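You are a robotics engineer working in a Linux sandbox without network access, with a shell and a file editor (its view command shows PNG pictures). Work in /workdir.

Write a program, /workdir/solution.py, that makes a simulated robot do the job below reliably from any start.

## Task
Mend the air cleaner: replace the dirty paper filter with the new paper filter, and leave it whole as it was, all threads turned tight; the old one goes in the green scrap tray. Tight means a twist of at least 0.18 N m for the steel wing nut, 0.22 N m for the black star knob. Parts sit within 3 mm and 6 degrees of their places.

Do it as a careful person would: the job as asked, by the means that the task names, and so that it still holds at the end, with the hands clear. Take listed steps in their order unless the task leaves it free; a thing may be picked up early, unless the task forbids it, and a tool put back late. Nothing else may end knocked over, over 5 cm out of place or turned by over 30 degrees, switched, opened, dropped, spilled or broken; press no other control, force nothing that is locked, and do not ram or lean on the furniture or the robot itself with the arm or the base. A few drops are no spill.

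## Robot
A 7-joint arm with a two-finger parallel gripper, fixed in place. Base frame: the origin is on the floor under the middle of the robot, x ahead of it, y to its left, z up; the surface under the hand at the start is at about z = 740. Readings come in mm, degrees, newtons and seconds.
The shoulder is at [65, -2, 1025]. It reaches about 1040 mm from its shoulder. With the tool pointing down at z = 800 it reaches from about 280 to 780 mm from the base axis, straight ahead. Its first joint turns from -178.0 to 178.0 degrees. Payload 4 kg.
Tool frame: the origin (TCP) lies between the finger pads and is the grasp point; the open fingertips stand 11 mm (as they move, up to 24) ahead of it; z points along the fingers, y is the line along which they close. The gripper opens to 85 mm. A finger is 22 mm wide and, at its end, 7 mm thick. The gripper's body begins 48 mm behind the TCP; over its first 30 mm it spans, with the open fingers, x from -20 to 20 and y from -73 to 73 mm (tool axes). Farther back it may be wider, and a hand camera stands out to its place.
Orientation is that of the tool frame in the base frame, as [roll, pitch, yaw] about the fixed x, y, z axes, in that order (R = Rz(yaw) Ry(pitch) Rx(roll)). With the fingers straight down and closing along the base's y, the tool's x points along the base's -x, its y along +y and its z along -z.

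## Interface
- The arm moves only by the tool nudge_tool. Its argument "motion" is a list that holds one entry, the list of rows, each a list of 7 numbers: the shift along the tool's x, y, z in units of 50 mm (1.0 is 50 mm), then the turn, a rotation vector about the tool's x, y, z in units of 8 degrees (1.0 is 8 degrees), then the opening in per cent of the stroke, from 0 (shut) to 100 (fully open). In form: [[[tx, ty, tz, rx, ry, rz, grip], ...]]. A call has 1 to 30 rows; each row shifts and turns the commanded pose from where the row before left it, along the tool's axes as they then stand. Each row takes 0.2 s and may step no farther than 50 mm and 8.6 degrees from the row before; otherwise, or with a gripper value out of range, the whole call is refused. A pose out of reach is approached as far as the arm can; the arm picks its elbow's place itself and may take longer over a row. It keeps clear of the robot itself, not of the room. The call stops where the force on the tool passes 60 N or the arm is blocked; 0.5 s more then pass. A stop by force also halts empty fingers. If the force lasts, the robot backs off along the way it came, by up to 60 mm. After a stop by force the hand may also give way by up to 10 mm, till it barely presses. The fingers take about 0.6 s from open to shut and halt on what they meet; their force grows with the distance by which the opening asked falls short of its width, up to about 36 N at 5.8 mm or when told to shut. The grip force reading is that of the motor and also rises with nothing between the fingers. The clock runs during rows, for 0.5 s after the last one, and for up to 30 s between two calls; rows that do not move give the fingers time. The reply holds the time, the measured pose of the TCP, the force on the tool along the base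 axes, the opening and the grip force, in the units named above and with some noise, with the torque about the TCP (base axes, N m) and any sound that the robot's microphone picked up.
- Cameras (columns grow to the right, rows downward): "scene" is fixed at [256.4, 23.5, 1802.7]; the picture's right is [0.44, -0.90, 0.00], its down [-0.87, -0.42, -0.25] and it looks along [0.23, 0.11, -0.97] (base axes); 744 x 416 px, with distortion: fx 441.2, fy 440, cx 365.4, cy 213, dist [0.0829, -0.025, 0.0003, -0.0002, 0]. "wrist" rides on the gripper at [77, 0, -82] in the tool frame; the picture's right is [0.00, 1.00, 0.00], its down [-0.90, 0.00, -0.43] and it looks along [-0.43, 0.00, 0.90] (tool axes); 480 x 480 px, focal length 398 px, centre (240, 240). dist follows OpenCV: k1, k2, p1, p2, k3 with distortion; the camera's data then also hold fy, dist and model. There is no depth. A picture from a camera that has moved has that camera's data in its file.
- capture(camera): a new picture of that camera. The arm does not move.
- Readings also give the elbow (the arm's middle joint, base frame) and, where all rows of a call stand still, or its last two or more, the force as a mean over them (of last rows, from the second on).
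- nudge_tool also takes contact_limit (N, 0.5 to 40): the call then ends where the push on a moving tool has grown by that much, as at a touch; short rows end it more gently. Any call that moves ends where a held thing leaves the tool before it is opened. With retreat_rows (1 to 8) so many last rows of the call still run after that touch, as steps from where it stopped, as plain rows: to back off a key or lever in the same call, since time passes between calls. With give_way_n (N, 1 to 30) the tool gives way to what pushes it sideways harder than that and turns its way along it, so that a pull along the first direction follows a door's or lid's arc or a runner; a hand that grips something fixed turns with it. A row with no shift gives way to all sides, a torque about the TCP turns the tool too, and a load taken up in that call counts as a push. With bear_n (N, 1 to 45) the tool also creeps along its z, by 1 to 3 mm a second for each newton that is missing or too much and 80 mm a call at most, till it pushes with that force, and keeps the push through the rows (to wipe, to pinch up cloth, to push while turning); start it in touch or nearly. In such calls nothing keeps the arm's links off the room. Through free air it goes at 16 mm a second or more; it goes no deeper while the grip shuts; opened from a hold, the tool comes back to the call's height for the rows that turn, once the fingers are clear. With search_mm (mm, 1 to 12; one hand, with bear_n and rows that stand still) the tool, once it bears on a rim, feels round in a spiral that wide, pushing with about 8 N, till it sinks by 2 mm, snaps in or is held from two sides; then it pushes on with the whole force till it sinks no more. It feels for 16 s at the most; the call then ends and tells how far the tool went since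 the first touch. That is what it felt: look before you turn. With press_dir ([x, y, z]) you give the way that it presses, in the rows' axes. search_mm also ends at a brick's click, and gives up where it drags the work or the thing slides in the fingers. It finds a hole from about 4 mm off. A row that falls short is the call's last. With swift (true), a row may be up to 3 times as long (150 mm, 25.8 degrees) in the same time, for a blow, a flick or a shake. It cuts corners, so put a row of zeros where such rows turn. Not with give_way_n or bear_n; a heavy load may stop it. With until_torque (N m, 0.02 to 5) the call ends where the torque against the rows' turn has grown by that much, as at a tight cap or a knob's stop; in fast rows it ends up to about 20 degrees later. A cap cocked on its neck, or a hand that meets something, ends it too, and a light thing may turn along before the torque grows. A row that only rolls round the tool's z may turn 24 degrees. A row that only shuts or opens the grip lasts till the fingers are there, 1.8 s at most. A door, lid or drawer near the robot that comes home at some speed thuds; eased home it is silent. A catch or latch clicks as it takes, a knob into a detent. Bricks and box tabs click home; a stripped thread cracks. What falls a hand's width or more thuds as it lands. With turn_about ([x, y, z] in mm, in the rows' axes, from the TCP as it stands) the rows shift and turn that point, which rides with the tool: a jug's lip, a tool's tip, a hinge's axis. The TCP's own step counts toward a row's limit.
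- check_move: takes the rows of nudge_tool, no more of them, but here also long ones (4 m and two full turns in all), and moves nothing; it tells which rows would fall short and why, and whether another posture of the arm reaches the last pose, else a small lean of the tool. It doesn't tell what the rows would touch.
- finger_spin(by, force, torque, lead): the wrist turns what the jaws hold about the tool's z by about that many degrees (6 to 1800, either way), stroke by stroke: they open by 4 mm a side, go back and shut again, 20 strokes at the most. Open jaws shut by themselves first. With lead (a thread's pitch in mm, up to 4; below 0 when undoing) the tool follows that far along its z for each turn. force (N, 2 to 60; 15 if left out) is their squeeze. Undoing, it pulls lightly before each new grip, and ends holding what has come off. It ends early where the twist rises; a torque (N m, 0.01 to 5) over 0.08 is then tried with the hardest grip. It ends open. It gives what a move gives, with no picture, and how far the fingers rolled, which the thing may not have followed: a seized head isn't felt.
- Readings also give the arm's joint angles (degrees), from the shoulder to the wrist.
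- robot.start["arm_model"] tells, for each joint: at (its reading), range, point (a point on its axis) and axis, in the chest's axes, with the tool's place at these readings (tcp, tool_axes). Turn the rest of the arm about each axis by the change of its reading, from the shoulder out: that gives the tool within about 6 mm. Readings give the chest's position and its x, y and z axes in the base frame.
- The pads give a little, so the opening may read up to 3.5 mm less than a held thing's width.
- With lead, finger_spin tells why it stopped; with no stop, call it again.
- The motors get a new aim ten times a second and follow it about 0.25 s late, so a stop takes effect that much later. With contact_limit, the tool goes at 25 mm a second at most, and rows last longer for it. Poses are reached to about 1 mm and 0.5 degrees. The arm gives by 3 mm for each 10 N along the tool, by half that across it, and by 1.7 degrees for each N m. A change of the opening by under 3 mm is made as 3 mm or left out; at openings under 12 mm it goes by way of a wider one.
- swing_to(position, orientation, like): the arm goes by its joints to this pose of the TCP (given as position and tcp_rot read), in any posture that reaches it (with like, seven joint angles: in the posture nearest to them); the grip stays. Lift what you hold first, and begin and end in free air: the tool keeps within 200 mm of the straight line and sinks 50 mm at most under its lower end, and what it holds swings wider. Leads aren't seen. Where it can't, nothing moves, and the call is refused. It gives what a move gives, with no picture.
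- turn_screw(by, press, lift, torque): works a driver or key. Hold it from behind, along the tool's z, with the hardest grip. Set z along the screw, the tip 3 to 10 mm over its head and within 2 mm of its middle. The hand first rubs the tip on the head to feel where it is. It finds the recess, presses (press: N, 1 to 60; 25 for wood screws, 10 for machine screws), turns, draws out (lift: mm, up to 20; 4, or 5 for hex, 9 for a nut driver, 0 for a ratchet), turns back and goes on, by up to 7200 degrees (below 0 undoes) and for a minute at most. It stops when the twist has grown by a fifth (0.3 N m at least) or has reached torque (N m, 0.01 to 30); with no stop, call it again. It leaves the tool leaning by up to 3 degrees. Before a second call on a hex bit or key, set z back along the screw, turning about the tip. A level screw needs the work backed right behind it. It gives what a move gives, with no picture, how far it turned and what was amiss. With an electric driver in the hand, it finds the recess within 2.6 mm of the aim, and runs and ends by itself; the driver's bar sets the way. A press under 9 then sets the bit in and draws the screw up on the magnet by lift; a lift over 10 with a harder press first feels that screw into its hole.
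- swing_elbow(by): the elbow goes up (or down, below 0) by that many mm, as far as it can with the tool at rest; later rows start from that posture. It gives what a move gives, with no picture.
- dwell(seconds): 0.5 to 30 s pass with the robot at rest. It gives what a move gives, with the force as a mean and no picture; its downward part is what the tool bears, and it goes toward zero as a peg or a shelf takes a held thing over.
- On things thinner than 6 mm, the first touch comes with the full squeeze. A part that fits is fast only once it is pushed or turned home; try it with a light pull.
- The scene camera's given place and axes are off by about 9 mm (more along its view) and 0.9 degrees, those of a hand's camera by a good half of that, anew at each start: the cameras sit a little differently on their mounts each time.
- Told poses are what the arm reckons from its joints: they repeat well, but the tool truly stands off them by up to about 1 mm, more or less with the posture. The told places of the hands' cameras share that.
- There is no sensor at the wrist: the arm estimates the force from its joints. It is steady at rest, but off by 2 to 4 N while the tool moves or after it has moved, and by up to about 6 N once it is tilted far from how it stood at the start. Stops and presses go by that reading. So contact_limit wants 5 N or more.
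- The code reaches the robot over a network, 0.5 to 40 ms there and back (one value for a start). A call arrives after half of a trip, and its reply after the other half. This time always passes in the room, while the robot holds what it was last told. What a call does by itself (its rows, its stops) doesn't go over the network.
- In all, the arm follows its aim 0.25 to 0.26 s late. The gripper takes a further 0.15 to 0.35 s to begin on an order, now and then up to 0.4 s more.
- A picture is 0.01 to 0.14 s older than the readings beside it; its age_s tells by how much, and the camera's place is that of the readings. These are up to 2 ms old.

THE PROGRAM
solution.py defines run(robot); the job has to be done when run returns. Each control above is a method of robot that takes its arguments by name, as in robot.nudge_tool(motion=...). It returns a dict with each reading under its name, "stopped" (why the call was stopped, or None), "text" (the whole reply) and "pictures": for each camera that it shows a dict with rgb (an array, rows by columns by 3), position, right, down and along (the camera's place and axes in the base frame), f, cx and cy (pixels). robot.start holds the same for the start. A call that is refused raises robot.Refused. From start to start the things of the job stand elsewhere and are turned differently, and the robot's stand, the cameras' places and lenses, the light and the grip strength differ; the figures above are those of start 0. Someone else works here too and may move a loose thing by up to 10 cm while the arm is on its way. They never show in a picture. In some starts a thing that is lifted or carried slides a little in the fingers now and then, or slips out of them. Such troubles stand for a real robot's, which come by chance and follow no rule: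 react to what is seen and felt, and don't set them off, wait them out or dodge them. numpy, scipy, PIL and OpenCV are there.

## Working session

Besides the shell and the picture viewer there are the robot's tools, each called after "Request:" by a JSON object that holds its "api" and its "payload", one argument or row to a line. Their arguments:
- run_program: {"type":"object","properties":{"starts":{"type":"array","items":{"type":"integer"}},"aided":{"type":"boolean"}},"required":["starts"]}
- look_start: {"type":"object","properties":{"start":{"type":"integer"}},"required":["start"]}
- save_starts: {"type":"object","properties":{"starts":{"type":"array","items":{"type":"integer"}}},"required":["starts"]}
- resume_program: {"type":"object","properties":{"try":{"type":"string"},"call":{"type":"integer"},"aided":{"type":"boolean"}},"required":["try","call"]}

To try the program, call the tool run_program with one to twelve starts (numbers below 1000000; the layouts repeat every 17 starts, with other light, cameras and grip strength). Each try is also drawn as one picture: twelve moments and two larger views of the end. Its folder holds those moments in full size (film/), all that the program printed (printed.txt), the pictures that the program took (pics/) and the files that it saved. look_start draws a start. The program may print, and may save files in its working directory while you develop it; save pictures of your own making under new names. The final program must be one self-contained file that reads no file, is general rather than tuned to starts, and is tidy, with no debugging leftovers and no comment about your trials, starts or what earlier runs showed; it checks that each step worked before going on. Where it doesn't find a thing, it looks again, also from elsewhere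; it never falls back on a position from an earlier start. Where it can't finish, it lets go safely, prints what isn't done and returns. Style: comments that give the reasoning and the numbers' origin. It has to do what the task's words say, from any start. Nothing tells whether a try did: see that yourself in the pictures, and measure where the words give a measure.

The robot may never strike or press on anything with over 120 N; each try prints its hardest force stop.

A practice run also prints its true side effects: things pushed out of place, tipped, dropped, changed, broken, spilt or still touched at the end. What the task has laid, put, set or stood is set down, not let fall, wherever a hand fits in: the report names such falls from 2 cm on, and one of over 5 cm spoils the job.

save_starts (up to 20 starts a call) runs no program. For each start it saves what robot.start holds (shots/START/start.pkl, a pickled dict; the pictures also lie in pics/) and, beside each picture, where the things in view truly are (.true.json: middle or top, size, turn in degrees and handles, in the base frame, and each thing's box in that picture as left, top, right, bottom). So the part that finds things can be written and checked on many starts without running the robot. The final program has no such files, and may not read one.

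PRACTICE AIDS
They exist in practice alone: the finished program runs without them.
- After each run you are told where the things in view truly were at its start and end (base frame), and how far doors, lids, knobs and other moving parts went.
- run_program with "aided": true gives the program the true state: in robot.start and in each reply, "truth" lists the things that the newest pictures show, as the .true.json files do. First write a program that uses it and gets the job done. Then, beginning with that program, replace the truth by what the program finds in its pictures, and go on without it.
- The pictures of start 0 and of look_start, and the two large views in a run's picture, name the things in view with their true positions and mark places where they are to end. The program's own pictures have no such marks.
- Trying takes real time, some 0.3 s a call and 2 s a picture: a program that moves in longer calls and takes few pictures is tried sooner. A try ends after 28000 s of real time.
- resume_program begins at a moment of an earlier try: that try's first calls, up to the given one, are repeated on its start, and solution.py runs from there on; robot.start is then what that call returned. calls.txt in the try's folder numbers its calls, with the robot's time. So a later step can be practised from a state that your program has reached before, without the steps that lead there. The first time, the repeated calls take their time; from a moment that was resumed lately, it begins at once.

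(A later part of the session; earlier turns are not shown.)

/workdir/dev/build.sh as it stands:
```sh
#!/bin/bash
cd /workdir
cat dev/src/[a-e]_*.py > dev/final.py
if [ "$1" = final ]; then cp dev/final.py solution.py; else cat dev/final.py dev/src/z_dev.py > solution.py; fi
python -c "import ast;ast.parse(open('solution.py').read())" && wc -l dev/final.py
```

```bash
cd /workdir && N=30 python dev/sum.py 024 | cut -c1-220 | head -120
```

```text
== 18: The air cleaner is mended. END 1280.0 label 181.5,180.5 tight 0.53,0.66/0.6 0.51,0.56/0.5 0.53,0.71/1.1 Fmax 6 slides 000000000000 held -0.5/0.6 -0.3/-0.4 0.1/1.2 0.0/-0.0 -0.7/0.2
   seats 154.2 49.73 119.2 105.7 53.5 50.62 50.68 53.5 105.8 119.0 50.0 154.1 low #65NEW:0.00 #66NEW:0.13 moved #65NEW:[42, -45] #66NEW:[16, -24]
== 30: The air cleaner is mended. END 1308.4 label 179.5,179.5 tight 0.51,0.47/1.1 0.55,0.53/1.1 Fmax 9 slides 000000010000 held -0.5/0.1 -0.2/0.1 0.0/0.4 0.3/0.3 1.5/-1.2
   seats 153.8 49.97 119.6 105.8 53.46 50.56 50.94 53.28 105.8 119.1 49.76 154.1 low #69FOAM:0.00 moved #69FOAM:[68, 31]
    [565] To fit the foam sleeve went wrong: it slipped from the fingers.
    [581] #75 triangulate FOAM at [616.8, 360.0, 739.5] -> [613.5, 359.1, 740.0] mid [613.5, 359.0, 765.5] lean 0 way -149 S 0.81 5s T [613.0, 359.0] z740.0 y-62.0 t0
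== 33: The air cleaner is mended. END 1215.7 label 180.5,180.5 tight 0.38,0.52/1.0 0.38,0.54/1.1 Fmax 8 slides 000000000000 held -0.4/-0.1 0.1/-0.1 0.4/-0.2 -0.4/-0.0 -0.2/-1.3
   seats 154.2 49.93 120.2 106.1 53.63 50.78 50.96 53.82 106.0 118.8 49.79 153.7 low #108KNOB:0.00 #108KNOB:0.46 moved #109KNOB:[-15, -62]
== 36: The air cleaner is mended. END 1246.1 label 180.0,178.5 tight 0.36,0.56/1.1 0.43,0.59/1.1 Fmax 10 slides 000000110001 held -0.1/-0.1 0.2/-0.2 -0.6/-0.6 -0.2/-0.3 -1.4/0.4
   seats 154.1 49.79 119.3 105.6 53.42 50.55 50.59 53.19 105.8 118.4 49.85 154.1 low  moved 
== 37: The air cleaner is mended. END 1281.8 label 184.0,183.5 tight 0.41,0.56/0.5 0.43,0.58/1.1 0.51,0.42/0.5 0.71,0.87/1.1 Fmax 7 slides 002000000000 held -0.4/0.1 -0.2/0.2 -0.2/-0.2 0.3/0.2 0.7/-1.3
   seats 154.1 49.81 119.4 105.7 53.49 50.51 50.2 53.37 105.9 118.9 49.78 154.1 low  moved 
== 38: The air cleaner is mended. END 1266.5 label 181.0,181.5 tight 0.37,0.55/0.5 0.43,0.68/1.1 0.59,0.63/1.1 Fmax 7 slides 000000000000 held 0.1/0.4 0.1/-0.2 -0.3/-0.2 0.3/-0.1 -1.0/0.4
   seats 153.8 50.12 119.5 105.8 53.61 50.47 50.87 53.52 105.9 118.8 50.01 154.4 low  moved 
== 39: The air cleaner is mended. END 1209.9 label 180.5,179.5 tight 0.4,0.48/1.0 0.4,0.5/1.0 Fmax 9 slides 000000000000 held -0.0/0.7 -0.1/0.3 1.2/1.6 -0.0/0.4 1.3/-0.5
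   seats 154.0 49.74 119.5 105.7 53.6 50.73 50.58 53.66 105.6 119.1 49.84 154.1 low #108KNOB:0.00 moved #108KNOB:[20, 59]
== 40: The air cleaner is mended. END 1230.7 label 179.0,178.0 tight 0.48,0.5/1.1 0.57,0.57/1.2 Fmax 8 slides 000000010001 held -0.4/0.2 -0.4/0.8 0.1/0.1 0.0/0.6 0.6/-4.5
   seats 154.0 49.41 119.6 105.6 53.24 50.29 50.86 52.91 105.7 119.3 49.38 153.8 low #75RETAINER:0.00 moved #75RETAINER:[80, 53]
== 41: The air cleaner is mended. END 1244.4 label 180.0,181.5 tight 0.43,0.48/1.0 0.28,0.58/0.8 Fmax 6 slides 000000001000 held -0.5/0.0 0.0/0.3 0.5/-0.2 -0.3/-0.4 -1.7/0.8
   seats 153.9 49.49 119.8 105.8 53.37 50.28 50.31 53.3 105.7 118.9 49.73 154.0 low #94NUT:0.54 #95NUT:0.54 moved 
    [379] , -103.9, 209.3] t30 y53.0 n12 STOP in row 11: the held thing left the tool; the commanded pose is heard: thud
    [380] To take off the wing nut went wrong: it slipped from the fingers.
    [396] #43 triangulate NUT at [436.7, 173.3, 739.2] -> [435.6, 168.8, 738.6] mid [435.5, 168.9, 746.7] lean 1 way 106 S 0.81 17s T [435.0, 168.0] z740.0 y64.0 t0
== 42: The air cleaner is mended. END 1215.8 label 180.5,181.0 tight 0.47,0.41/1.1 0.53,0.44/1.1 Fmax 7 slides 000000010002 held -0.0/0.2 -0.7/0.3 -0.9/0.7 -0.1/-0.3 -0.5/-0.7
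   seats 154.2 49.89 119.9 105.8 53.65 50.69 50.47 53.27 105.9 118.8 49.95 154.4 low #89NUT:0.50 moved 
== 43: The air cleaner is mended. END 1242.9 label 179.5,180.0 tight 0.45,0.44/1.0 0.46,0.44/0.9 Fmax 8 slides 000000000001 held 0.1/-0.3 0.8/-1.0 0.2/0.2 0.1/-0.5 -0.8/1.4
   seats 154.2 49.94 119.8 106.1 53.4 50.49 50.91 53.15 106.1 118.9 49.73 153.7 low  moved 
== 44: The air cleaner is mended. END 1237.4 label 179.0,180.0 tight 0.4,0.52/1.0 0.51,0.57/1.1 Fmax 8 slides 000000000101 held -0.6/0.0 -0.2/0.6 -1.3/1.2 0.6/-0.2 -0.2/-1.7
   seats 153.6 49.77 119.9 106.0 53.26 50.46 51.21 53.48 106.4 119.4 50.21 153.7 low  moved 
```

```bash
cd /workdir && cp -r dev/src dev/src_024 && dev/build.sh && cat dev/x_drop.py >> solution.py && tail -3 solution.py
```

```text
1628 dev/final.py
def run(robot): _run2(_Dropper(robot))
_SEED = 0
_PARTS = [p.name for p in (DIRTY, NEW, *STACK)]
```

Request:
{"api": "run_program", "payload": {
  "starts": [2,5,8,12,1,3,4,6,7,9,10,11],
  "aided": true
}}

```text
start 2: the program ran to its end; ended at 1540 s after 844 calls; force stops 0; side effects: none; picture: runs/025_start2/film.png
truly, at the start (base frame, mm): new paper filter middle [624.0, 307.0, 768.0], turned -17.0 degrees; red filter cover middle [700.0, 210.0, 842.0], turned -90.0 degrees; black star knob middle [700.0, 210.0, 904.0], turned -90.0 degrees; scrap top [686.0, -22.0, 744.0], turned -101.0 degrees
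truly, at the end (base frame, mm): red filter cover middle [700.0, 210.0, 842.0], turned -90.0 degrees; black star knob middle [975.0, 478.0, 755.0], turned -98.0 degrees; dirty paper filter middle [689.0, -21.0, 772.0], turned 42.0 degrees; green scrap tray middle [686.0, -22.0, 757.0], turned -101.0 degrees; blue fuse middle [731.0, -307.0, 762.0], turned -90.0 degrees; yellow fuse middle [669.0, -307.0, 762.0], turned -90.0 degrees; air cleaner leaflet middle [978.0, 106.0, 873.0], turned -105.0 degrees; brown relay middle [797.0, -310.0, 765.0], turned -90.0 degrees; green fuse middle [731.0, -349.0, 762.0], turned -90.0 degrees; yellow fuse middle [669.0, -349.0, 762.0], turned -90.0 degrees; grey relay middle [797.0, -370.0, 765.0], turned -90.0 degrees; wooden fuse holder middle [735.0, -370.0, 749.0], turned -90.0 degrees; orange fuse middle [731.0, -391.0, 762.0], turned -90.0 degrees; blue fuse middle [669.0, -391.0, 762.0], turned -90.0 degrees; green fuse middle [731.0, -433.0, 762.0], turned -90.0 degrees; red fuse middle [669.0, -433.0, 762.0], turned -90.0 degrees
.0] Tz 0.16 w 84.4 0.0 j7 -130  n1 
  . [706.2, -47.1, 961.0] y-319.2 p0 e [-0.1, 0.2, -0.3] 0.1 F [1.0, 0.6, 1.0] Tz 0.15 w 84.4 0.0 j7 -130  n1 
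  . [706.0, -47.7, 995.2] y-319.2 p0 e [-0.3, -0.4, -0.1] 0.1 F [0.1, 0.7, 0.0] Tz -0.1 w 84.4 0.1 j7 -131  n9 co=6.0 
  . [705.9, -47.4, 994.9] y-319.2 p0 e [-0.4, -0.1, -0.4] 0.1 F [0.3, 0.5, 0.0] Tz -0.11 w 84.4 0.1 j7 -131  n1 
Stopped: the star knob is lost. Not done: fit the star knob; see that the dirty filter is still in the tray.
                                                                                                                                                                                                                                                                                                                                                                                                                                                                                                                                                                                                                                                                                                                                                                                                                                                                                                                                                                                                                                                                                                                                                                                                                                                                                                                                                                                                                                                                                                                                                                                                                                                                                                                                                                                                                                                                                                                                                                                                                                                                                
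END 1540.1

start 5: the program ran to its end; ended at 893 s after 499 calls; force stops 0; side effects: none; picture: runs/025_start5/film.png
truly, at the start (base frame, mm): new paper filter middle [660.0, 111.0, 768.0], turned -125.0 degrees; red filter cover middle [550.0, 60.0, 842.0], turned -90.0 degrees; black star knob middle [550.0, 60.0, 904.0], turned -90.0 degrees; scrap top [610.0, -195.0, 744.0], turned -97.0 degrees
truly, at the end (base frame, mm): new paper filter middle [660.0, 111.0, 768.0], turned -125.0 degrees; yellow foam sleeve middle [550.0, 61.0, 820.0], turned -90.0 degrees; red filter cover middle [500.0, 250.0, 792.0], turned -68.0 degrees; steel wing nut middle [420.0, 130.0, 748.0], turned -70.0 degrees; black star knob middle [510.0, -81.0, 750.0], turned -130.0 degrees; dirty paper filter middle [550.0, 60.0, 818.0], turned -90.0 degrees; scrap top [610.0, -195.0, 744.0], turned -97.0 degrees
, 1011.3] y-179.8 p35 e [0.0, -0.1, 0.4] 0.2 F [1.1, 0.6, -1.0] Tz -0.11 w 85.2 0.0 j7 13  n1 co=6.0 
  . [181.6, -82.9, 1011.3] y-179.8 p35 e [0.0, -0.1, 0.4] 0.2 F [1.1, 0.6, -1.1] Tz -0.1 w 85.2 0.0 j7 13  n1 
Stopped: it went wrong too often. Not done: take off the retainer; take off the foam sleeve; scrap the dirty filter; fit the new filter; fit the foam sleeve; fit the retainer; fit the wing nut; fit the cover; fit the star knob; see that the dirty filter is still in the tray.
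                                                                                                                                                                                                                                                                                                                                                                                                                                                                                                                                                                                                                                                                                                                                                                                                                                                                                                                                                                                                                                                                                                                                                                                                                                                                                                                                                                                                                                                                                                                                                                                                                                                                                                                                                                                                                                                                                                                                                                                                                                                                                
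END 892.8

start 8: the program ran to its end; ended at 513 s after 267 calls; force stops 0; side effects: ac cover was dropped, not set down; picture: runs/025_start8/film.png
truly, at the start (base frame, mm): new paper filter middle [419.0, 166.0, 768.0], turned 119.0 degrees; red filter cover middle [550.0, 110.0, 842.0], turned -90.0 degrees; black star knob middle [550.0, 110.0, 904.0], turned -90.0 degrees; scrap top [476.0, -75.0, 744.0], turned -57.0 degrees
truly, at the end (base frame, mm): new paper filter middle [419.0, 166.0, 768.0], turned 119.0 degrees; yellow foam sleeve middle [550.0, 110.0, 820.0], turned -90.0 degrees; grey filter retainer middle [550.0, 110.0, 852.0], turned -90.0 degrees; red filter cover middle [240.0, 673.0, 776.0], turned -168.0 degrees; steel wing nut middle [550.0, 110.0, 867.0], turned -90.0 degrees; black star knob middle [500.0, 251.0, 750.0], turned -89.0 degrees; scrap top [476.0, -75.0, 744.0], turned -57.0 degrees; green scrap tray middle [476.0, -75.0, 757.0], turned -57.0 degrees
 [-1.0, 1.3, -2.0] Tz -0.08 w 84.3 0.0 j7 48  n1 co=6.0 
  . [151.1, -107.3, 994.4] y-154.3 p0 e [0.1, -0.0, 0.0] -0.1 F [-1.1, 1.4, -2.1] Tz -0.08 w 84.3 0.0 j7 48  n1 
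Stopped: it went wrong too often. Not done: take off the cover; take off the wing nut; take off the retainer; take off the foam sleeve; scrap the dirty filter; fit the new filter; fit the foam sleeve; fit the retainer; fit the wing nut; fit the cover; fit the star knob; see that the dirty filter is still in the tray.
                                                                                                                                                                                                                                                                                                                                                                                                                                                                                                                                                                                                                                                                                                                                                                                                                                                                                                                                                                                                                                                                                                                                                                                                                                                                                                                                                                                                                                                                                                                                                                                                                                                                                                                                                                                                                                                                                                                                                                                                                                                                                
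END 512.6

start 12: the program ran to its end; ended at 1070 s after 516 calls; force stops 0; side effects: ac knob on the floor; picture: runs/025_start12/film.png
truly, at the start (base frame, mm): new paper filter middle [516.0, 384.0, 768.0], turned -41.0 degrees; red filter cover middle [550.0, 210.0, 842.0], turned -90.0 degrees; black star knob middle [550.0, 210.0, 904.0], turned -90.0 degrees
truly, at the end (base frame, mm): new paper filter middle [516.0, 384.0, 768.0], turned -41.0 degrees; red filter cover middle [550.0, 210.0, 842.0], turned -90.0 degrees; black star knob middle [143.0, 329.0, 10.0], turned 32.0 degrees; scrap top [482.0, -91.0, 744.0], turned -115.0 degrees; green scrap tray middle [482.0, -91.0, 757.0], turned -115.0 degrees
w 84.7 0.2 j7 16  n1 co=6.0 
  . [158.8, -110.1, 1020.1] y-168.9 p-30 e [0.4, -0.2, 0.1] -0.1 F [-0.5, 3.2, -3.0] Tz -0.02 w 84.7 0.1 j7 16  n1 
Stopped: it went wrong too often. Not done: take off the star knob; take off the cover; take off the wing nut; take off the retainer; take off the foam sleeve; scrap the dirty filter; fit the new filter; fit the foam sleeve; fit the retainer; fit the wing nut; fit the cover; fit the star knob; see that the dirty filter is still in the tray.
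                                                                                                                                                                                                                                                                                                                                                                                                                                                                                                                                                                                                                                                                                                                                                                                                                                                                                                                                                                                                                                                                                                                                                                                                                                                                                                                                                                                                                                                                                                                                                                                                                                                                                                                                                                                                                                                                                                                                                                                                                                                                                
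END 1069.6

start 1: the program ran to its end; ended at 1480 s after 669 calls; force stops 0; side effects: ac old was dropped, not set down; picture: runs/025_start1/film.png
truly, at the start (base frame, mm): new paper filter middle [771.0, 94.0, 768.0], turned -157.0 degrees; red filter cover middle [650.0, 110.0, 842.0], turned -90.0 degrees; black star knob middle [650.0, 110.0, 904.0], turned -90.0 degrees; scrap top [606.0, -51.0, 744.0], turned -91.0 degrees
truly, at the end (base frame, mm): new paper filter middle [771.0, 94.0, 768.0], turned -157.0 degrees; yellow foam sleeve middle [430.0, -31.0, 766.0], turned -106.0 degrees; grey filter retainer middle [430.0, 210.0, 746.0], turned -79.0 degrees; red filter cover middle [570.0, 290.0, 792.0], turned -71.0 degrees; steel wing nut middle [490.0, 60.0, 748.0], turned -53.0 degrees; black star knob middle [513.0, 166.0, 750.0], turned -89.0 degrees; dirty paper filter middle [397.0, 75.0, 765.0], turned 33.0 degrees; scrap top [606.0, -51.0, 744.0], turned -91.0 degrees; green scrap tray middle [606.0, -51.0, 757.0], turned -91.0 degrees
8 w 84.8 0.0 j7 72  n30 co=6.0 
  . [383.6, 85.0, 994.6] y-42.1 p30 e [-0.1, -0.1, 0.2] 0.0 F [2.4, -0.2, -0.7] Tz -0.21 w 84.8 0.0 j7 74  n2 co=6.0 
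  . [383.7, 84.9, 994.6] y-42.1 p30 e [-0.0, -0.2, 0.2] 0.0 F [2.6, -0.3, -0.5] Tz -0.23 w 84.8 0.0 j7 74  n1 
Stopped: it went wrong too often. Not done: scrap the dirty filter; fit the new filter; fit the foam sleeve; fit the retainer; fit the wing nut; fit the cover; fit the star knob; see that the dirty filter is still in the tray.
                                                                                                                                                                                                                                                                                                                                                                                                                                                                                                                                                                                                                                                                                                                                                                                                                                                                                                                                                                                                                                                                                                                                                                                                                                                                                                                                                                                                                                                                                                                                                                                                                                                                                                                                                                                                                                                                                                                                                                                                                                                                                
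END 1480.0

start 3: the program ran to its end; ended at 1787 s after 906 calls; force stops 0; side effects: ac cover is still touched; picture: runs/025_start3/film.png
truly, at the start (base frame, mm): new paper filter middle [540.0, 297.0, 768.0], turned -77.0 degrees; red filter cover middle [550.0, 160.0, 842.0], turned -90.0 degrees; black star knob middle [550.0, 160.0, 904.0], turned -90.0 degrees; scrap top [521.0, -166.0, 744.0], turned -63.0 degrees; yellow fuse middle [519.0, -357.0, 762.0], turned -90.0 degrees; green scrap tray middle [521.0, -166.0, 757.0], turned -63.0 degrees; yellow fuse middle [519.0, -399.0, 762.0], turned -90.0 degrees; blue fuse middle [581.0, -357.0, 762.0], turned -90.0 degrees; blue fuse middle [519.0, -441.0, 762.0], turned -90.0 degrees; green fuse middle [581.0, -399.0, 762.0], turned -90.0 degrees; red fuse middle [519.0, -483.0, 762.0], turned -90.0 degrees; orange fuse middle [581.0, -441.0, 762.0], turned -90.0 degrees; brown relay middle [647.0, -360.0, 765.0], turned -90.0 degrees
truly, at the end (base frame, mm): new paper filter middle [550.0, 160.0, 818.0], turned -88.0 degrees; yellow foam sleeve middle [551.0, 160.0, 820.0], turned -87.0 degrees; grey filter retainer middle [550.0, 160.0, 852.0], turned -93.0 degrees; red filter cover middle [188.0, -13.0, 775.0], turned -70.0 degrees; steel wing nut middle [550.0, 160.0, 867.0], turned 56.0 degrees; black star knob middle [420.0, 230.0, 750.0], turned -84.0 degrees; dirty paper filter middle [521.0, -165.0, 772.0], turned 2.0 degrees; scrap top [521.0, -167.0, 744.0], turned -63.0 degrees; green scrap tray middle [521.0, -167.0, 757.0], turned -63.0 degrees; yellow fuse middle [519.0, -357.0, 762.0], turned -90.0 degrees; blue fuse middle [581.0, -357.0, 762.0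], turned -90.0 degrees; yellow fuse middle [519.0, -399.0, 762.0], turned -90.0 degrees; brown relay middle [647.0, -360.0, 765.0], turned -90.0 degrees; green fuse middle [581.0, -399.0, 762.0], turned -90.0 degrees; blue fuse middle [519.0, -441.0, 762.0], turned -90.0 degrees; wooden fuse holder middle [585.0, -420.0, 749.0], turned -90.0 degrees
 0.1 j7 -128  n1 
  . [511.8, -198.1, 986.0] y-338.6 p0 e [0.0, -0.6, 0.0] 0.1 F [1.0, -1.6, -1.1] Tz -0.01 w 84.5 0.1 j7 -128  n1 
  . [511.7, -198.0, 995.3] y-338.6 p0 e [-0.1, -0.5, 0.5] 0.1 F [1.3, -1.3, -0.3] Tz -0.21 w 84.5 0.0 j7 -128  n3 co=6.0 
  . [511.8, -198.0, 994.9] y-338.6 p0 e [0.0, -0.5, 0.1] 0.1 F [1.3, -1.4, -0.3] Tz -0.21 w 84.5 0.1 j7 -128  n1 
Stopped: the cover is lost. Not done: fit the cover; fit the star knob; see that the dirty filter is still in the tray.
                                                                                                                                                                                                                                                                                                                                                                                                                                                                                                                                                                                                                                                                                                                                                                                                                                                                                                                                                                                                                                                                                                                                                                                                                                                                                                                                                                                                                                                                                                                                                                                                                       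                                                                                                                                                                                                                                                                                                                                                                                                                                                         
END 1787.0

start 4: the program ran to its end; ended at 1622 s after 826 calls; force stops 0; side effects: none; picture: runs/025_start4/film.png
truly, at the start (base frame, mm): new paper filter middle [603.0, 317.0, 768.0], turned -6.0 degrees; red filter cover middle [700.0, 160.0, 842.0], turned -90.0 degrees; black star knob middle [700.0, 160.0, 904.0], turned -90.0 degrees; scrap top [592.0, 6.0, 744.0], turned -116.0 degrees; green scrap tray middle [592.0, 6.0, 757.0], turned -116.0 degrees
truly, at the end (base frame, mm): new paper filter middle [700.0, 160.0, 818.0], turned -32.0 degrees; yellow foam sleeve middle [701.0, 160.0, 820.0], turned -91.0 degrees; grey filter retainer middle [700.0, 160.0, 852.0], turned -113.0 degrees; red filter cover middle [418.0, 467.0, 776.0], turned -161.0 degrees; steel wing nut middle [700.0, 160.0, 867.0], turned -127.0 degrees; black star knob middle [571.0, 197.0, 750.0], turned -109.0 degrees; dirty paper filter middle [592.0, 8.0, 772.0], turned -103.0 degrees
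4.2 0.1 j7 -21  n1 
  . [413.2, 467.5, 994.3] y-147.1 p18 e [0.0, 0.0, 0.3] -0.1 F [-0.4, 0.4, 0.4] Tz 0.12 w 84.2 0.0 j7 -21  n1 
  . [413.2, 467.5, 994.2] y-147.1 p18 e [0.0, 0.0, -0.0] -0.1 F [-0.4, 0.4, 0.4] Tz 0.12 w 84.2 0.1 j7 -21  n1 co=6.0 
  . [413.2, 467.5, 994.2] y-147.1 p18 e [0.0, 0.0, -0.0] -0.1 F [-0.4, 0.4, 0.5] Tz 0.12 w 84.2 0.0 j7 -21  n1 
Stopped: it went wrong too often. Not done: fit the cover; fit the star knob; see that the dirty filter is still in the tray.
                                                                                                                                                                                                                                                                                                                                                                                                                                                                                                                                                                                                                                                                                                                                                                                                                                                                                                                                                                                                                                                                                                                                                                                                                                                                                                                                                                                                                                                                                                                                                                                                                                                                                                                                                                                                                                                                                                                                                                                        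                                                                                        
END 1622.2

start 6: the program ran to its end; ended at 1514 s after 832 calls; force stops 0; side effects: none; picture: runs/025_start6/film.png
truly, at the start (base frame, mm): new paper filter middle [682.0, 404.0, 768.0], turned -65.0 degrees; red filter cover middle [600.0, 210.0, 842.0], turned -90.0 degrees; black star knob middle [600.0, 210.0, 904.0], turned -90.0 degrees; scrap top [509.0, 1.0, 744.0], turned -78.0 degrees
truly, at the end (base frame, mm): 
 y-324.1 p0 e [-0.2, 0.0, -0.2] 0.3 F [-0.1, -1.6, 0.7] Tz -0.16 w 85.1 0.1 j7 -123  n1 
  . [630.9, -91.1, 1010.1] y-324.1 p0 e [-0.2, 0.0, -0.3] 0.3 F [-0.1, -1.6, 0.7] Tz -0.16 w 85.1 0.0 j7 -123  n1 co=6.0 
  . [630.9, -91.1, 1010.2] y-324.1 p0 e [-0.2, 0.0, -0.2] 0.3 F [-0.2, -1.5, 0.7] Tz -0.16 w 85.1 0.0 j7 -123  n1 
Stopped: it went wrong too often. Not done: fit the retainer; fit the wing nut; fit the cover; fit the star knob; see that the dirty filter is still in the tray.
                                                                                                                                                                                                                                                                                                                                                                                                                                                                                                                                                                                                                                                                                                                                                                                                                                                                                                                                                                                                                                                                                                                                                                                                                                                                                                                                                                                           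                                                                                                                                                                                                                                                                                                                                                                                                                                                                                                                                                                                                                                                                                     
END 1514.3

start 7: the program ran to its end; ended at 1827 s after 956 calls; force stops 0; side effects: none; picture: runs/025_start7/film.png
truly, at the start (base frame, mm): new paper filter middle [377.0, 141.0, 768.0], turned 67.0 degrees; red filter cover middle [550.0, 110.0, 842.0], turned -90.0 degrees; black star knob middle [550.0, 110.0, 904.0], turned -90.0 degrees; scrap top [460.0, -127.0, 744.0], turned -116.0 degrees; green scrap tray middle [460.0, -127.0, 757.0], turned -116.0 degrees; yellow fuse middle [519.0, -407.0, 762.0], turned -90.0 degrees; yellow fuse middle [519.0, -449.0, 762.0], turned -90.0 degrees; blue fuse middle [581.0, -407.0, 762.0], turned -90.0 degrees; blue fuse middle [519.0, -491.0, 762.0], turned -90.0 degrees; green fuse middle [581.0, -449.0, 762.0], turned -90.0 degrees
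truly, at the end (base frame, mm): red filter cover middle [550.0, 109.0, 842.0], turned -90.0 degrees; black star knob middle [550.0, 110.0, 904.0], turned 160.0 degrees; dirty paper filter middle [461.0, -130.0, 772.0], turned 166.0 degrees; scrap top [462.0, -130.0, 744.0], turned -117.0 degrees; air cleaner leaflet middle [826.0, 48.0, 873.0], turned -73.0 degrees
 0.14 w 45.6 0.1 j7 2  n7 
  > locate scrap tray t=1824
    #191 find TRAY [462.0, -129.2, 739.7] yaw 64.1 dtool [-1.62, -0.29, 0.0] dyaw -0.0 S 0.89 T [462.0, -130.0] z740.0 y-117.0 t0
  > locate dirty filter t=1824
    #192 find DIRTY [461.8, -129.3, 743.7] yaw 297.2 dtool [0.09, -0.05, -0.0] dyaw -0.0 S 0.92 T [461.0, -130.0] z744.0 y166.0 t0
. [571.9, 122.6, 1140.2] y-166.6 p-25 e [-0.3, 0.9, 0.5] -0.1 F [-2.1, 0.2, -1.6] Tz -0.01 w 45.6 0.1 j7 -2  n9 
The air cleaner is mended.
                                                                                                                                                                                                                                                                                                                                                                                                                                                                                                                                                                                                                                                                                                                                                                                                                                                                                                                                                                                                                                                                                                                                                                                                                                                                                                                                                                                                                                                                                                                                                                                                    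                                                                                                                                                                                                                                                                                                                                                                                                                                                                            
END 1826.8

start 9: the program ran to its end; ended at 1748 s after 932 calls; force stops 0; side effects: none; picture: runs/025_start9/film.png
truly, at the start (base frame, mm): new paper filter middle [494.0, 152.0, 768.0], turned 42.0 degrees; red filter cover middle [600.0, 110.0, 842.0], turned -90.0 degrees; black star knob middle [600.0, 110.0, 904.0], turned -90.0 degrees; scrap top [573.0, -100.0, 744.0], turned -126.0 degrees; green scrap tray middle [573.0, -100.0, 757.0], turned -126.0 degrees; yellow fuse middle [569.0, -407.0, 762.0], turned -90.0 degrees
truly, at the end (base frame, mm): red filter cover middle [601.0, 109.0, 842.0], turned -89.0 degrees; black star knob middle [600.0, 110.0, 904.0], turned -34.0 degrees; dirty paper filter middle [573.0, -98.0, 772.0], turned -113.0 degrees; scrap top [573.0, -100.0, 744.0], turned -126.0 degrees; air cleaner leaflet middle [867.0, 201.0, 873.0], turned -111.0 degrees; green scrap tray middle [573.0, -100.0, 757.0], turned -126.0 degrees
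 Tz 0.02 w 45.6 0.0 j7 -2  n6 
  > locate scrap tray t=1745
    #170 find TRAY [574.5, -99.0, 740.7] yaw 54.1 dtool [-0.1, 0.15, -0.0] dyaw 0.0 S 1.00 T [573.0, -100.0] z740.0 y-126.0 t0
  > locate dirty filter t=1745
    #171 find DIRTY [572.8, -97.3, 744.7] yaw 337.7 dtool [-0.08, 0.11, -0.0] dyaw -0.0 S 0.81 T [573.0, -98.0] z744.0 y-113.0 t0
. [572.3, 121.7, 1140.3] y-166.6 p-25 e [0.1, 0.0, -0.5] -0.0 F [-2.0, 0.0, -0.6] Tz -0.28 w 45.6 0.1 j7 -3  n8 
The air cleaner is mended.
                                                                                                                                                                                                                                                                                                                                                                                                                                                                                                                                                                                                                                                                                                                                                                                                                                                                                                                                                                                                                                                                                                                                                                                                                                                                                                                                                                                                                                                                                                                                                                                                                                                                                                                                                                                                                                                                                                                                                                                        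                                                                                        
END 1748.4

start 10: the program ran to its end; ended at 924 s after 508 calls; force stops 0; side effects: ac old was dropped, not set down; picture: runs/025_start10/film.png
truly, at the start (base frame, mm): new paper filter middle [793.0, 211.0, 768.0], turned 3.0 degrees; red filter cover middle [650.0, 210.0, 842.0], turned -90.0 degrees; black star knob middle [650.0, 210.0, 904.0], turned -90.0 degrees; scrap top [723.0, 41.0, 744.0], turned -96.0 degrees
truly, at the end (base frame, mm): new paper filter middle [793.0, 211.0, 768.0], turned 3.0 degrees; yellow foam sleeve middle [410.0, 270.0, 766.0], turned -72.0 degrees; grey filter retainer middle [510.0, 380.0, 746.0], turned -70.0 degrees; red filter cover middle [470.0, 130.0, 792.0], turned -92.0 degrees; steel wing nut middle [570.0, 30.0, 748.0], turned 92.0 degrees; black star knob middle [512.0, 276.0, 750.0], turned -88.0 degrees; dirty paper filter middle [540.0, -127.0, 765.0], turned 107.0 degrees; scrap top [724.0, 41.0, 744.0], turned -96.0 degrees; yellow fuse middle [619.0, -307.0, 762.0], turned -90.0 degrees; yellow fuse middle [619.0, -349.0, 762.0], turned -90.0 degrees; green scrap tray middle [724.0, 41.0, 757.0], turned -96.0 degrees; brown relay middle [747.0, -310.0, 765.0], turned -90.0 degrees; blue fuse middle [619.0, -391.0, 762.0], turned -90.0 degrees; wooden fuse holder middle [685.0, -370.0, 749.0], turned -90.0 degrees; green fuse middle [681.0, -433.0, 762.0], turned -90.0 degrees
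 64.0 0.0 j7 4  n6 co=6.0 
  . [568.7, -129.6, 990.3] y-191.2 p28 e [-0.7, -0.5, -4.3] -0.1 F [-0.1, 0.2, -0.3] Tz -0.1 w 64.0 0.0 j7 4  n1 co=6.0 
  . [568.6, -129.6, 990.2] y-191.2 p28 e [-0.8, -0.5, -4.4] -0.1 F [0.0, 0.3, -0.3] Tz -0.08 w 84.7 0.0 j7 4  n1 
Stopped: it went wrong too often. Not done: scrap the dirty filter; fit the new filter; fit the foam sleeve; fit the retainer; fit the wing nut; fit the cover; fit the star knob; see that the dirty filter is still in the tray.
                                                                                                                                                                                                                                                                                                                                                                                                                                                                                                                                                                                                                                                                                                                                                                                                                                                                                                                                                                                                                                                                                                                                                                                                                                                                                                                                                                                                                                                                                                                                                                                                                                                                                                                                                                                                                                                                                                                                                                                       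                                                                                         
END 924.0

start 11: the program ran to its end; ended at 1064 s after 511 calls; force stops 0; side effects: none; picture: runs/025_start11/film.png
truly, at the start (base frame, mm): new paper filter middle [490.0, 168.0, 768.0], turned -141.0 degrees; red filter cover middle [650.0, 160.0, 842.0], turned -90.0 degrees; black star knob middle [650.0, 160.0, 904.0], turned -90.0 degrees; scrap top [565.0, -101.0, 744.0], turned -57.0 degrees
truly, at the end (base frame, mm): new paper filter middle [490.0, 168.0, 768.0], turned -141.0 degrees; yellow foam sleeve middle [650.0, 160.0, 820.0], turned -90.0 degrees; red filter cover middle [532.0, 319.0, 792.0], turned -71.0 degrees; steel wing nut middle [451.0, 69.0, 748.0], turned -80.0 degrees; black star knob middle [540.0, 60.0, 750.0], turned -113.0 degrees; dirty paper filter middle [650.0, 160.0, 818.0], turned -90.0 degrees; scrap top [565.0, -101.0, 744.0], turned -57.0 degrees
7, 992.7] y12.2 p25 e [0.5, 0.1, -0.4] 0.0 F [0.8, -0.2, 0.8] Tz -0.02 w 84.3 0.0 j7 100  n26 co=6.0 
  . [439.8, 323.9, 993.0] y12.2 p25 e [0.4, 0.3, -0.1] 0.0 F [0.8, -0.1, 0.7] Tz -0.02 w 84.3 0.1 j7 100  n1 
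Stopped: it went wrong too often. Not done: take off the retainer; take off the foam sleeve; scrap the dirty filter; fit the new filter; fit the foam sleeve; fit the retainer; fit the wing nut; fit the cover; fit the star knob; see that the dirty filter is still in the tray.
                                                                                                                                                                                                                                                                                                                                                                                                                                                                                                                                                                                                                                                                                                                                                                                                                                                                                                                                                                                                                                                                                                                                                                                                                                                                                                                                                                                                                                                                                                                                                                                                                                                                                                                                                                                                                                                                                                                                                                                                                                                                                
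END 1064.2
```

```bash
cd /workdir && for s in 5 8 12 1; do echo "=== $s"; grep -nE "DROP|went wrong|triangulate|Stopped" runs/025_start$s/printed.txt | cut -c1-260; done
```

```text
=== 5
416:DROP retainer [505.4, 39.3, 960.6] [([199.0, 18.0, 52.0], 46.0, 0)]
418:To take off the retainer went wrong: it slipped from the fingers.
432:    #46 triangulate RETAINER at [550.3, 60.5, 740.3] -> [566.6, 43.2, 854.6] mid [565.8, 46.0, 860.4] lean 27 way 106 S 0.08 3s 
440:    #51 triangulate RETAINER at [176.3, 119.3, 740.3] -> [163.5, 94.1, 770.0] mid [170.0, 94.1, 769.8] lean 91 way 1 S 0.58 9s T [199.0, 18.0] z46.0 y41.0 t0
454:    #59 triangulate RETAINER at [131.6, 169.5, 740.3] -> [168.6, 133.2, 769.4] mid [162.2, 133.2, 770.3] lean 83 way -180 S 0.46 18s T [199.0, 18.0] z46.0 y41.0 t0
464:    #64 triangulate RETAINER at [155.2, -117.5, 740.3] -> [160.3, -82.9, 771.6] mid [166.8, -82.8, 771.8] lean 88 way 0 S 0.59 17s T [199.0, 18.0] z46.0 y41.0 t0
470:    #68 triangulate RETAINER at [505.4, 39.3, 740.3] -> [535.7, 43.4, 771.9] mid [532.2, 39.1, 768.5] lean 122 way -130 S 0.49 8s 
476:    #72 triangulate RETAINER at [482.3, 60.5, 740.3] -> [521.2, 60.1, 769.5] mid [515.1, 59.5, 767.5] lean 108 way -175 S 0.41 7s 
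482:    #76 triangulate RETAINER at [516.3, 1.6, 740.3] -> [514.1, 38.3, 777.9] mid [520.5, 38.4, 776.7] lean 100 way 2 S 0.45 6s 
488:    #80 triangulate RETAINER at [516.3, 119.4, 740.3] -> [531.6, 82.6, 771.7] mid [526.7, 86.3, 769.5] lean 110 way 142 S 0.41 7s 
494:    #84 triangulate RETAINER at [584.3, 1.6, 740.3] -> [549.7, 31.4, 772.1] mid [550.8, 25.3, 770.0] lean 109 way -80 S 0.48 10s 
500:    #88 triangulate RETAINER at [584.3, 119.4, 740.3] -> [561.2, 107.2, 771.4] mid [559.1, 113.3, 772.6] lean 79 way 109 S 0.43 3s 
506:    #92 triangulate RETAINER at [618.3, 60.5, 740.3] -> [590.6, 41.1, 772.0] mid [584.1, 41.4, 771.4] lean 95 way 178 S 0.48 5s 
512:    #96 triangulate RETAINER at [591.2, -173.1, 740.3] -> [579.0, -168.1, 775.1] mid [572.7, -167.4, 776.7] lean 76 way 174 S 0.24 2s 
518:    #100 triangulate RETAINER at [636.2, -178.1, 740.3] -> [601.5, -144.8, 772.3] mid [601.6, -138.6, 774.1] lean 73 way 89 S 0.22 4s 
524:    #104 triangulate RETAINER at [586.2, -218.1, 740.3] -> [573.8, -208.0, 771.2] mid [567.5, -207.4, 772.6] lean 78 way 175 S 0.13 1s 
530:    #108 triangulate RETAINER at [631.2, -223.1, 740.3] -> [668.2, -224.4, 770.1] mid [661.7, -223.7, 770.3] lean 88 way 174 S 0.21 1s 
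540:To take off the retainer went wrong: the retainer could not be gripped where it lies.
550:To take off the retainer went wrong: a swing was refused: it found no way there; nothing moved.
558:To take off the retainer went wrong: a swing was refused: it found no way there; nothing moved.
566:To take off the retainer went wrong: a swing was refused: it found no way there; nothing moved.
574:To take off the retainer went wrong: a swing was refused: it found no way there; nothing moved.
582:To take off the retainer went wrong: a swing was refused: it found no way there; nothing moved.
590:To take off the retainer went wrong: a swing was refused: it found no way there; nothing moved.
596:Stopped: it went wrong too often. Not done: take off the retainer; take off the foam sleeve; scrap the dirty filter; fit the new filter; fit the foam sleeve; fit the retainer; fit the wing nut; fit the cover; fit the star knob; see that the dirty filter is
=== 8
213:DROP cover [369.6, 310.3, 983.9] [([349.0, 254.0, 776.0], 726.0, 90)]
215:To take off the cover went wrong: it slipped from the fingers.
231:    #28 triangulate COVER at [344.9, 254.3, 739.4] -> [367.9, 302.3, 775.5] mid [349.1, 253.8, 775.6] lean 90 way -111 S 0.82 31s T [349.0, 254.0] z726.0 y-20.0 t90
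245:DROP cover [487.8, 392.2, 933.3] [([256.0, 661.0, 776.0], 738.0, 90)]
247:To take off the cover went wrong: it slipped from the fingers.
268:    #37 triangulate COVER at [259.7, 654.2, 739.4] -> [243.5, 710.0, 774.9] mid [254.3, 659.1, 775.5] lean 89 way -78 S 0.72 25s T [253.0, 660.0] z735.0 y-167.0 t90
278:DROP cover [257.9, 642.5, 1017.8] [([240.0, 673.0, 776.0], 725.0, 90)]
280:To take off the cover went wrong: it slipped from the fingers.
302:    #45 triangulate COVER at [254.4, 660.6, 739.4] -> [231.2, 724.0, 774.6] mid [241.5, 673.1, 775.7] lean 89 way -79 S 0.63 21s T [240.0, 673.0] z725.0 y-168.0 t90
311:To take off the cover went wrong: a move did not arrive: out of reach.
319:To take off the cover went wrong: a swing was refused: it found no way there; nothing moved.
327:To take off the cover went wrong: a swing was refused: it found no way there; nothing moved.
335:To take off the cover went wrong: a swing was refused: it found no way there; nothing moved.
343:To take off the cover went wrong: a swing was refused: it found no way there; nothing moved.
349:Stopped: it went wrong too often. Not done: take off the cover; take off the wing nut; take off the retainer; take off the foam sleeve; scrap the dirty filter; fit the new filter; fit the foam sleeve; fit the retainer; fit the wing nut; fit the cover; fit 
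=== 12
174:DROP star knob [385.5, 219.6, 960.3] [([143.0, 329.0, 10.0], 0.0, 180)]
176:To take off the star knob went wrong: it slipped from the fingers.
196:    #25 triangulate KNOB at [515.0, -310.0, 739.8] -> [497.6, -297.4, 762.2] mid [505.0, -297.6, 755.5] lean 132 way -2 S 0.12 2s T [143.0, 329.0] z0.0 y32.0 t180
203:    #29 triangulate KNOB at [660.0, -330.0, 739.8] -> [646.0, -356.4, 753.0] mid [647.1, -364.9, 758.1] lean 59 way -82 S 0.43 6s T [143.0, 329.0] z0.0 y32.0 t180
209:    #33 triangulate KNOB at [510.0, -400.0, 739.8] -> [521.2, -375.7, 761.1] mid [521.2, -385.7, 761.8] lean 86 way -90 S 0.34 6s T [143.0, 329.0] z0.0 y32.0 t180
222:    #40 triangulate KNOB at [190.0, 200.0, 739.8] -> [189.8, 182.2, 762.9] mid [180.2, 182.3, 760.0] lean 107 way 180 S 0.40 11s T [143.0, 329.0] z0.0 y32.0 t180
228:    #44 triangulate KNOB at [190.0, 170.0, 739.8] -> [190.4, 174.4, 754.1] mid [180.4, 174.5, 754.1] lean 90 way 179 S 0.37 18s T [143.0, 329.0] z0.0 y32.0 t180
231:To take off the star knob went wrong: a move did not arrive: out of reach.
252:    #51 triangulate KNOB at [515.0, -310.0, 739.8] -> [497.7, -297.4, 762.0] mid [505.1, -297.6, 755.3] lean 132 way -2 S 0.13 3s T [143.0, 329.0] z0.0 y32.0 t180
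259:    #55 triangulate KNOB at [512.0, -356.0, 739.8] -> [516.6, -379.3, 758.1] mid [519.0, -388.8, 760.1] lean 78 way -76 S 0.33 6s T [143.0, 329.0] z0.0 y32.0 t180
265:    #59 triangulate KNOB at [510.0, -400.0, 739.8] -> [524.0, -417.1, 760.5] mid [524.1, -407.4, 762.8] lean 77 way 89 S 0.29 11s T [143.0, 329.0] z0.0 y32.0 t180
278:    #66 triangulate KNOB at [190.0, 170.0, 739.8] -> [189.2, 171.2, 751.1] mid [179.2, 171.3, 752.0] lean 85 way 179 S 0.43 10s T [143.0, 329.0] z0.0 y32.0 t180
281:To take off the star knob went wrong: a move did not arrive: out of reach.
302:    #73 triangulate KNOB at [515.0, -310.0, 739.8] -> [497.4, -297.7, 762.8] mid [505.0, -297.7, 756.4] lean 130 way -0 S 0.16 3s T [143.0, 329.0] z0.0 y32.0 t180
309:    #77 triangulate KNOB at [512.0, -356.0, 739.8] -> [519.1, -378.1, 755.6] mid [519.7, -387.7, 758.3] lean 75 way -86 S 0.38 5s T [143.0, 329.0] z0.0 y32.0 t180
315:    #81 triangulate KNOB at [515.0, -400.0, 739.8] -> [524.7, -416.0, 756.3] mid [524.8, -406.0, 755.9] lean 92 way 90 S 0.43 14s T [143.0, 329.0] z0.0 y32.0 t180
328:    #88 triangulate KNOB at [180.0, 130.0, 739.8] -> [188.4, 109.0, 747.9] mid [180.1, 109.5, 753.5] lean 56 way 177 S 0.41 15s T [143.0, 329.0] z0.0 y32.0 t180
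331:To take off the star knob went wrong: a move did not arrive: out of reach.
352:    #95 triangulate KNOB at [515.0, -310.0, 739.8] -> [508.2, -336.8, 750.7] mid [508.5, -346.1, 754.4] lean 68 way -89 S 0.13 6s T [143.0, 329.0] z0.0 y32.0 t180
359:    #99 triangulate KNOB at [512.0, -356.0, 739.8] -> [515.9, -379.6, 757.2] mid [518.5, -389.0, 759.4] lean 78 way -75 S 0.34 11s T [143.0, 329.0] z0.0 y32.0 t180
365:    #103 triangulate KNOB at [510.0, -400.0, 739.8] -> [523.8, -417.0, 758.7] mid [524.0, -407.3, 761.0] lean 77 way 89 S 0.37 8s T [143.0, 329.0] z0.0 y32.0 t180
375:To take off the star knob went wrong: a move did not arrive: out of reach.
396:    #113 triangulate KNOB at [515.0, -310.0, 739.8] -> [497.7, -297.2, 762.8] mid [505.2, -297.5, 756.2] lean 131 way -3 S 0.16 4s T [143.0, 329.0] z0.0 y32.0 t180
403:    #117 triangulate KNOB at [512.0, -356.0, 739.8] -> [520.0, -378.5, 757.5] mid [520.0, -388.3, 759.6] lean 78 way -90 S 0.38 5s T [143.0, 329.0] z0.0 y32.0 t180
409:    #121 triangulate KNOB at [510.0, -400.0, 739.8] -> [523.6, -417.2, 756.9] mid [523.9, -407.4, 758.7] lean 80 way 88 S 0.45 25s T [143.0, 329.0] z0.0 y32.0 t180
419:To take off the star knob went wrong: a move did not arrive: out of reach.
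440:    #131 triangulate KNOB at [515.0, -310.0, 739.8] -> [497.8, -297.4, 762.5] mid [505.2, -297.7, 755.8] lean 132 way -2 S 0.16 5s T [143.0, 329.0] z0.0 y32.0 t180
447:    #135 triangulate KNOB at [512.0, -356.0, 739.8] -> [516.6, -379.4, 757.7] mid [519.0, -388.8, 759.8] lean 78 way -75 S 0.39 13s T [143.0, 329.0] z0.0 y32.0 t180
453:    #139 triangulate KNOB at [510.0, -400.0, 739.8] -> [522.8, -417.0, 757.4] mid [523.3, -407.2, 759.3] lean 79 way 87 S 0.41 22s T [143.0, 329.0] z0.0 y32.0 t180
463:To take off the star knob went wrong: a move did not arrive: out of reach.
484:    #149 triangulate KNOB at [515.0, -310.0, 739.8] -> [508.3, -336.7, 750.0] mid [508.3, -345.9, 754.0] lean 67 way -90 S 0.13 6s T [143.0, 329.0] z0.0 y32.0 t180
491:    #153 triangulate KNOB at [512.0, -356.0, 739.8] -> [516.3, -379.4, 757.9] mid [518.8, -388.9, 759.9] lean 78 way -75 S 0.38 5s T [143.0, 329.0] z0.0 y32.0 t180
497:    #157 triangulate KNOB at [510.0, -400.0, 739.8] -> [523.3, -416.9, 755.0] mid [523.7, -407.1, 756.7] lean 80 way 87 S 0.46 15s T [143.0, 329.0] z0.0 y32.0 t180
507:To take off the star knob went wrong: a move did not arrive: out of reach.
513:Stopped: it went wrong too often. Not done: take off the star knob; take off the cover; take off the wing nut; take off the retainer; take off the foam sleeve; scrap the dirty filter; fit the new filter; fit the foam sleeve; fit the retainer; fit the wing 
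=== 1
484:DROP dirty filter [551.3, 35.0, 1066.9] [([526.0, 100.0, 765.0], 724.0, 98)]
486:To scrap the dirty filter went wrong: it slipped from the fingers.
502:    #58 triangulate DIRTY at [530.0, 96.4, 739.4] -> [549.9, 85.0, 768.7] mid [526.4, 99.8, 764.9] lean 98 way 148 S 0.79 28s T [526.0, 100.0] z724.0 y-143.0 t98
513:DROP dirty filter [498.3, 117.3, 1003.1] [([492.0, 91.0, 765.0], 726.0, 98)]
515:To scrap the dirty filter went wrong: it slipped from the fingers.
531:    #63 triangulate DIRTY at [224.6, 153.7, 739.4] -> [288.2, 141.4, 773.7] mid [260.9, 140.6, 767.4] lean 103 way -178 S 0.47 25s T [492.0, 91.0] z726.0 y-127.0 t98
537:    #67 triangulate DIRTY at [263.7, -65.5, 739.4] -> [287.7, -49.0, 771.0] mid [260.4, -49.7, 764.8] lean 103 way -178 S 0.44 37s T [492.0, 91.0] z726.0 y-127.0 t98
547:    #73 triangulate DIRTY at [270.6, -271.9, 739.4] -> [294.6, -281.4, 768.8] mid [266.8, -284.1, 767.5] lean 93 way -175 S 0.38 23s T [492.0, 91.0] z726.0 y-127.0 t98
555:    #77 triangulate DIRTY at [661.0, -467.0, 739.4] -> [638.4, -462.6, 770.6] mid [665.4, -464.2, 777.6] lean 76 way -3 S 0.28 33s 
562:    #81 triangulate DIRTY at [765.6, -494.4, 739.4] -> [724.5, -483.9, 766.9] mid [751.1, -483.7, 775.7] lean 72 way 0 S 0.45 15s 
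574:    #88 triangulate DIRTY at [650.0, -390.0, 739.4] -> [650.8, -435.5, 777.0] mid [650.0, -409.1, 767.7] lean 109 way 92 S 0.45 15s 
580:    #92 triangulate DIRTY at [498.3, 117.3, 739.4] -> [516.4, 75.2, 767.4] mid [493.3, 90.6, 763.8] lean 97 way 146 S 0.74 22s T [492.0, 91.0] z726.0 y-127.0 t98
592:To scrap the dirty filter went wrong: a swing was refused: it found no way there; nothing moved.
621:    #99 triangulate DIRTY at [425.0, 55.0, 739.4] -> [438.9, 67.2, 769.4] mid [415.7, 82.5, 765.5] lean 98 way 147 S 0.79 12s T [416.0, 83.0] z726.0 y-127.0 t98
633:To scrap the dirty filter went wrong: a swing was refused: it found no way there; nothing moved.
640:DROP dirty filter [390.0, 99.5, 916.5] [([395.0, 79.0, 765.0], 727.0, 98)]
662:    #105 triangulate DIRTY at [408.0, 58.0, 739.4] -> [421.5, 68.1, 768.8] mid [396.9, 81.0, 764.9] lean 98 way 152 S 0.82 11s T [397.0, 82.0] z731.0 y-119.0 t98
674:To scrap the dirty filter went wrong: it slipped from the fingers.
693:    #111 triangulate DIRTY at [360.0, 27.5, 739.4] -> [376.9, 38.3, 769.1] mid [357.4, 58.1, 765.2] lean 98 way 135 S 0.83 10s T [358.0, 58.0] z731.0 y-78.0 t98
705:To scrap the dirty filter went wrong: a swing was refused: it found no way there; nothing moved.
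712:DROP dirty filter [390.6, 100.0, 944.8] [([387.0, 80.0, 765.0], 725.0, 98)]
735:    #117 triangulate DIRTY at [397.8, 71.1, 739.4] -> [412.0, 66.1, 768.4] mid [390.2, 83.3, 764.6] lean 98 way 142 S 0.79 15s T [390.0, 84.0] z730.0 y-3.0 t98
747:To scrap the dirty filter went wrong: a swing was refused: it found no way there; nothing moved.
774:    #122 triangulate DIRTY at [417.8, 53.3, 739.4] -> [428.4, 45.6, 768.7] mid [407.8, 64.1, 764.9] lean 98 way 138 S 0.82 18s T [407.0, 65.0] z722.0 y34.0 t98
784:DROP dirty filter [383.7, 85.1, 867.5] [([397.0, 75.0, 765.0], 723.0, 98)]
786:To scrap the dirty filter went wrong: it slipped from the fingers.
793:Stopped: it went wrong too often. Not done: scrap the dirty filter; fit the new filter; fit the foam sleeve; fit the retainer; fit the wing nut; fit the cover; fit the star knob; see that the dirty filter is still in the tray.
```

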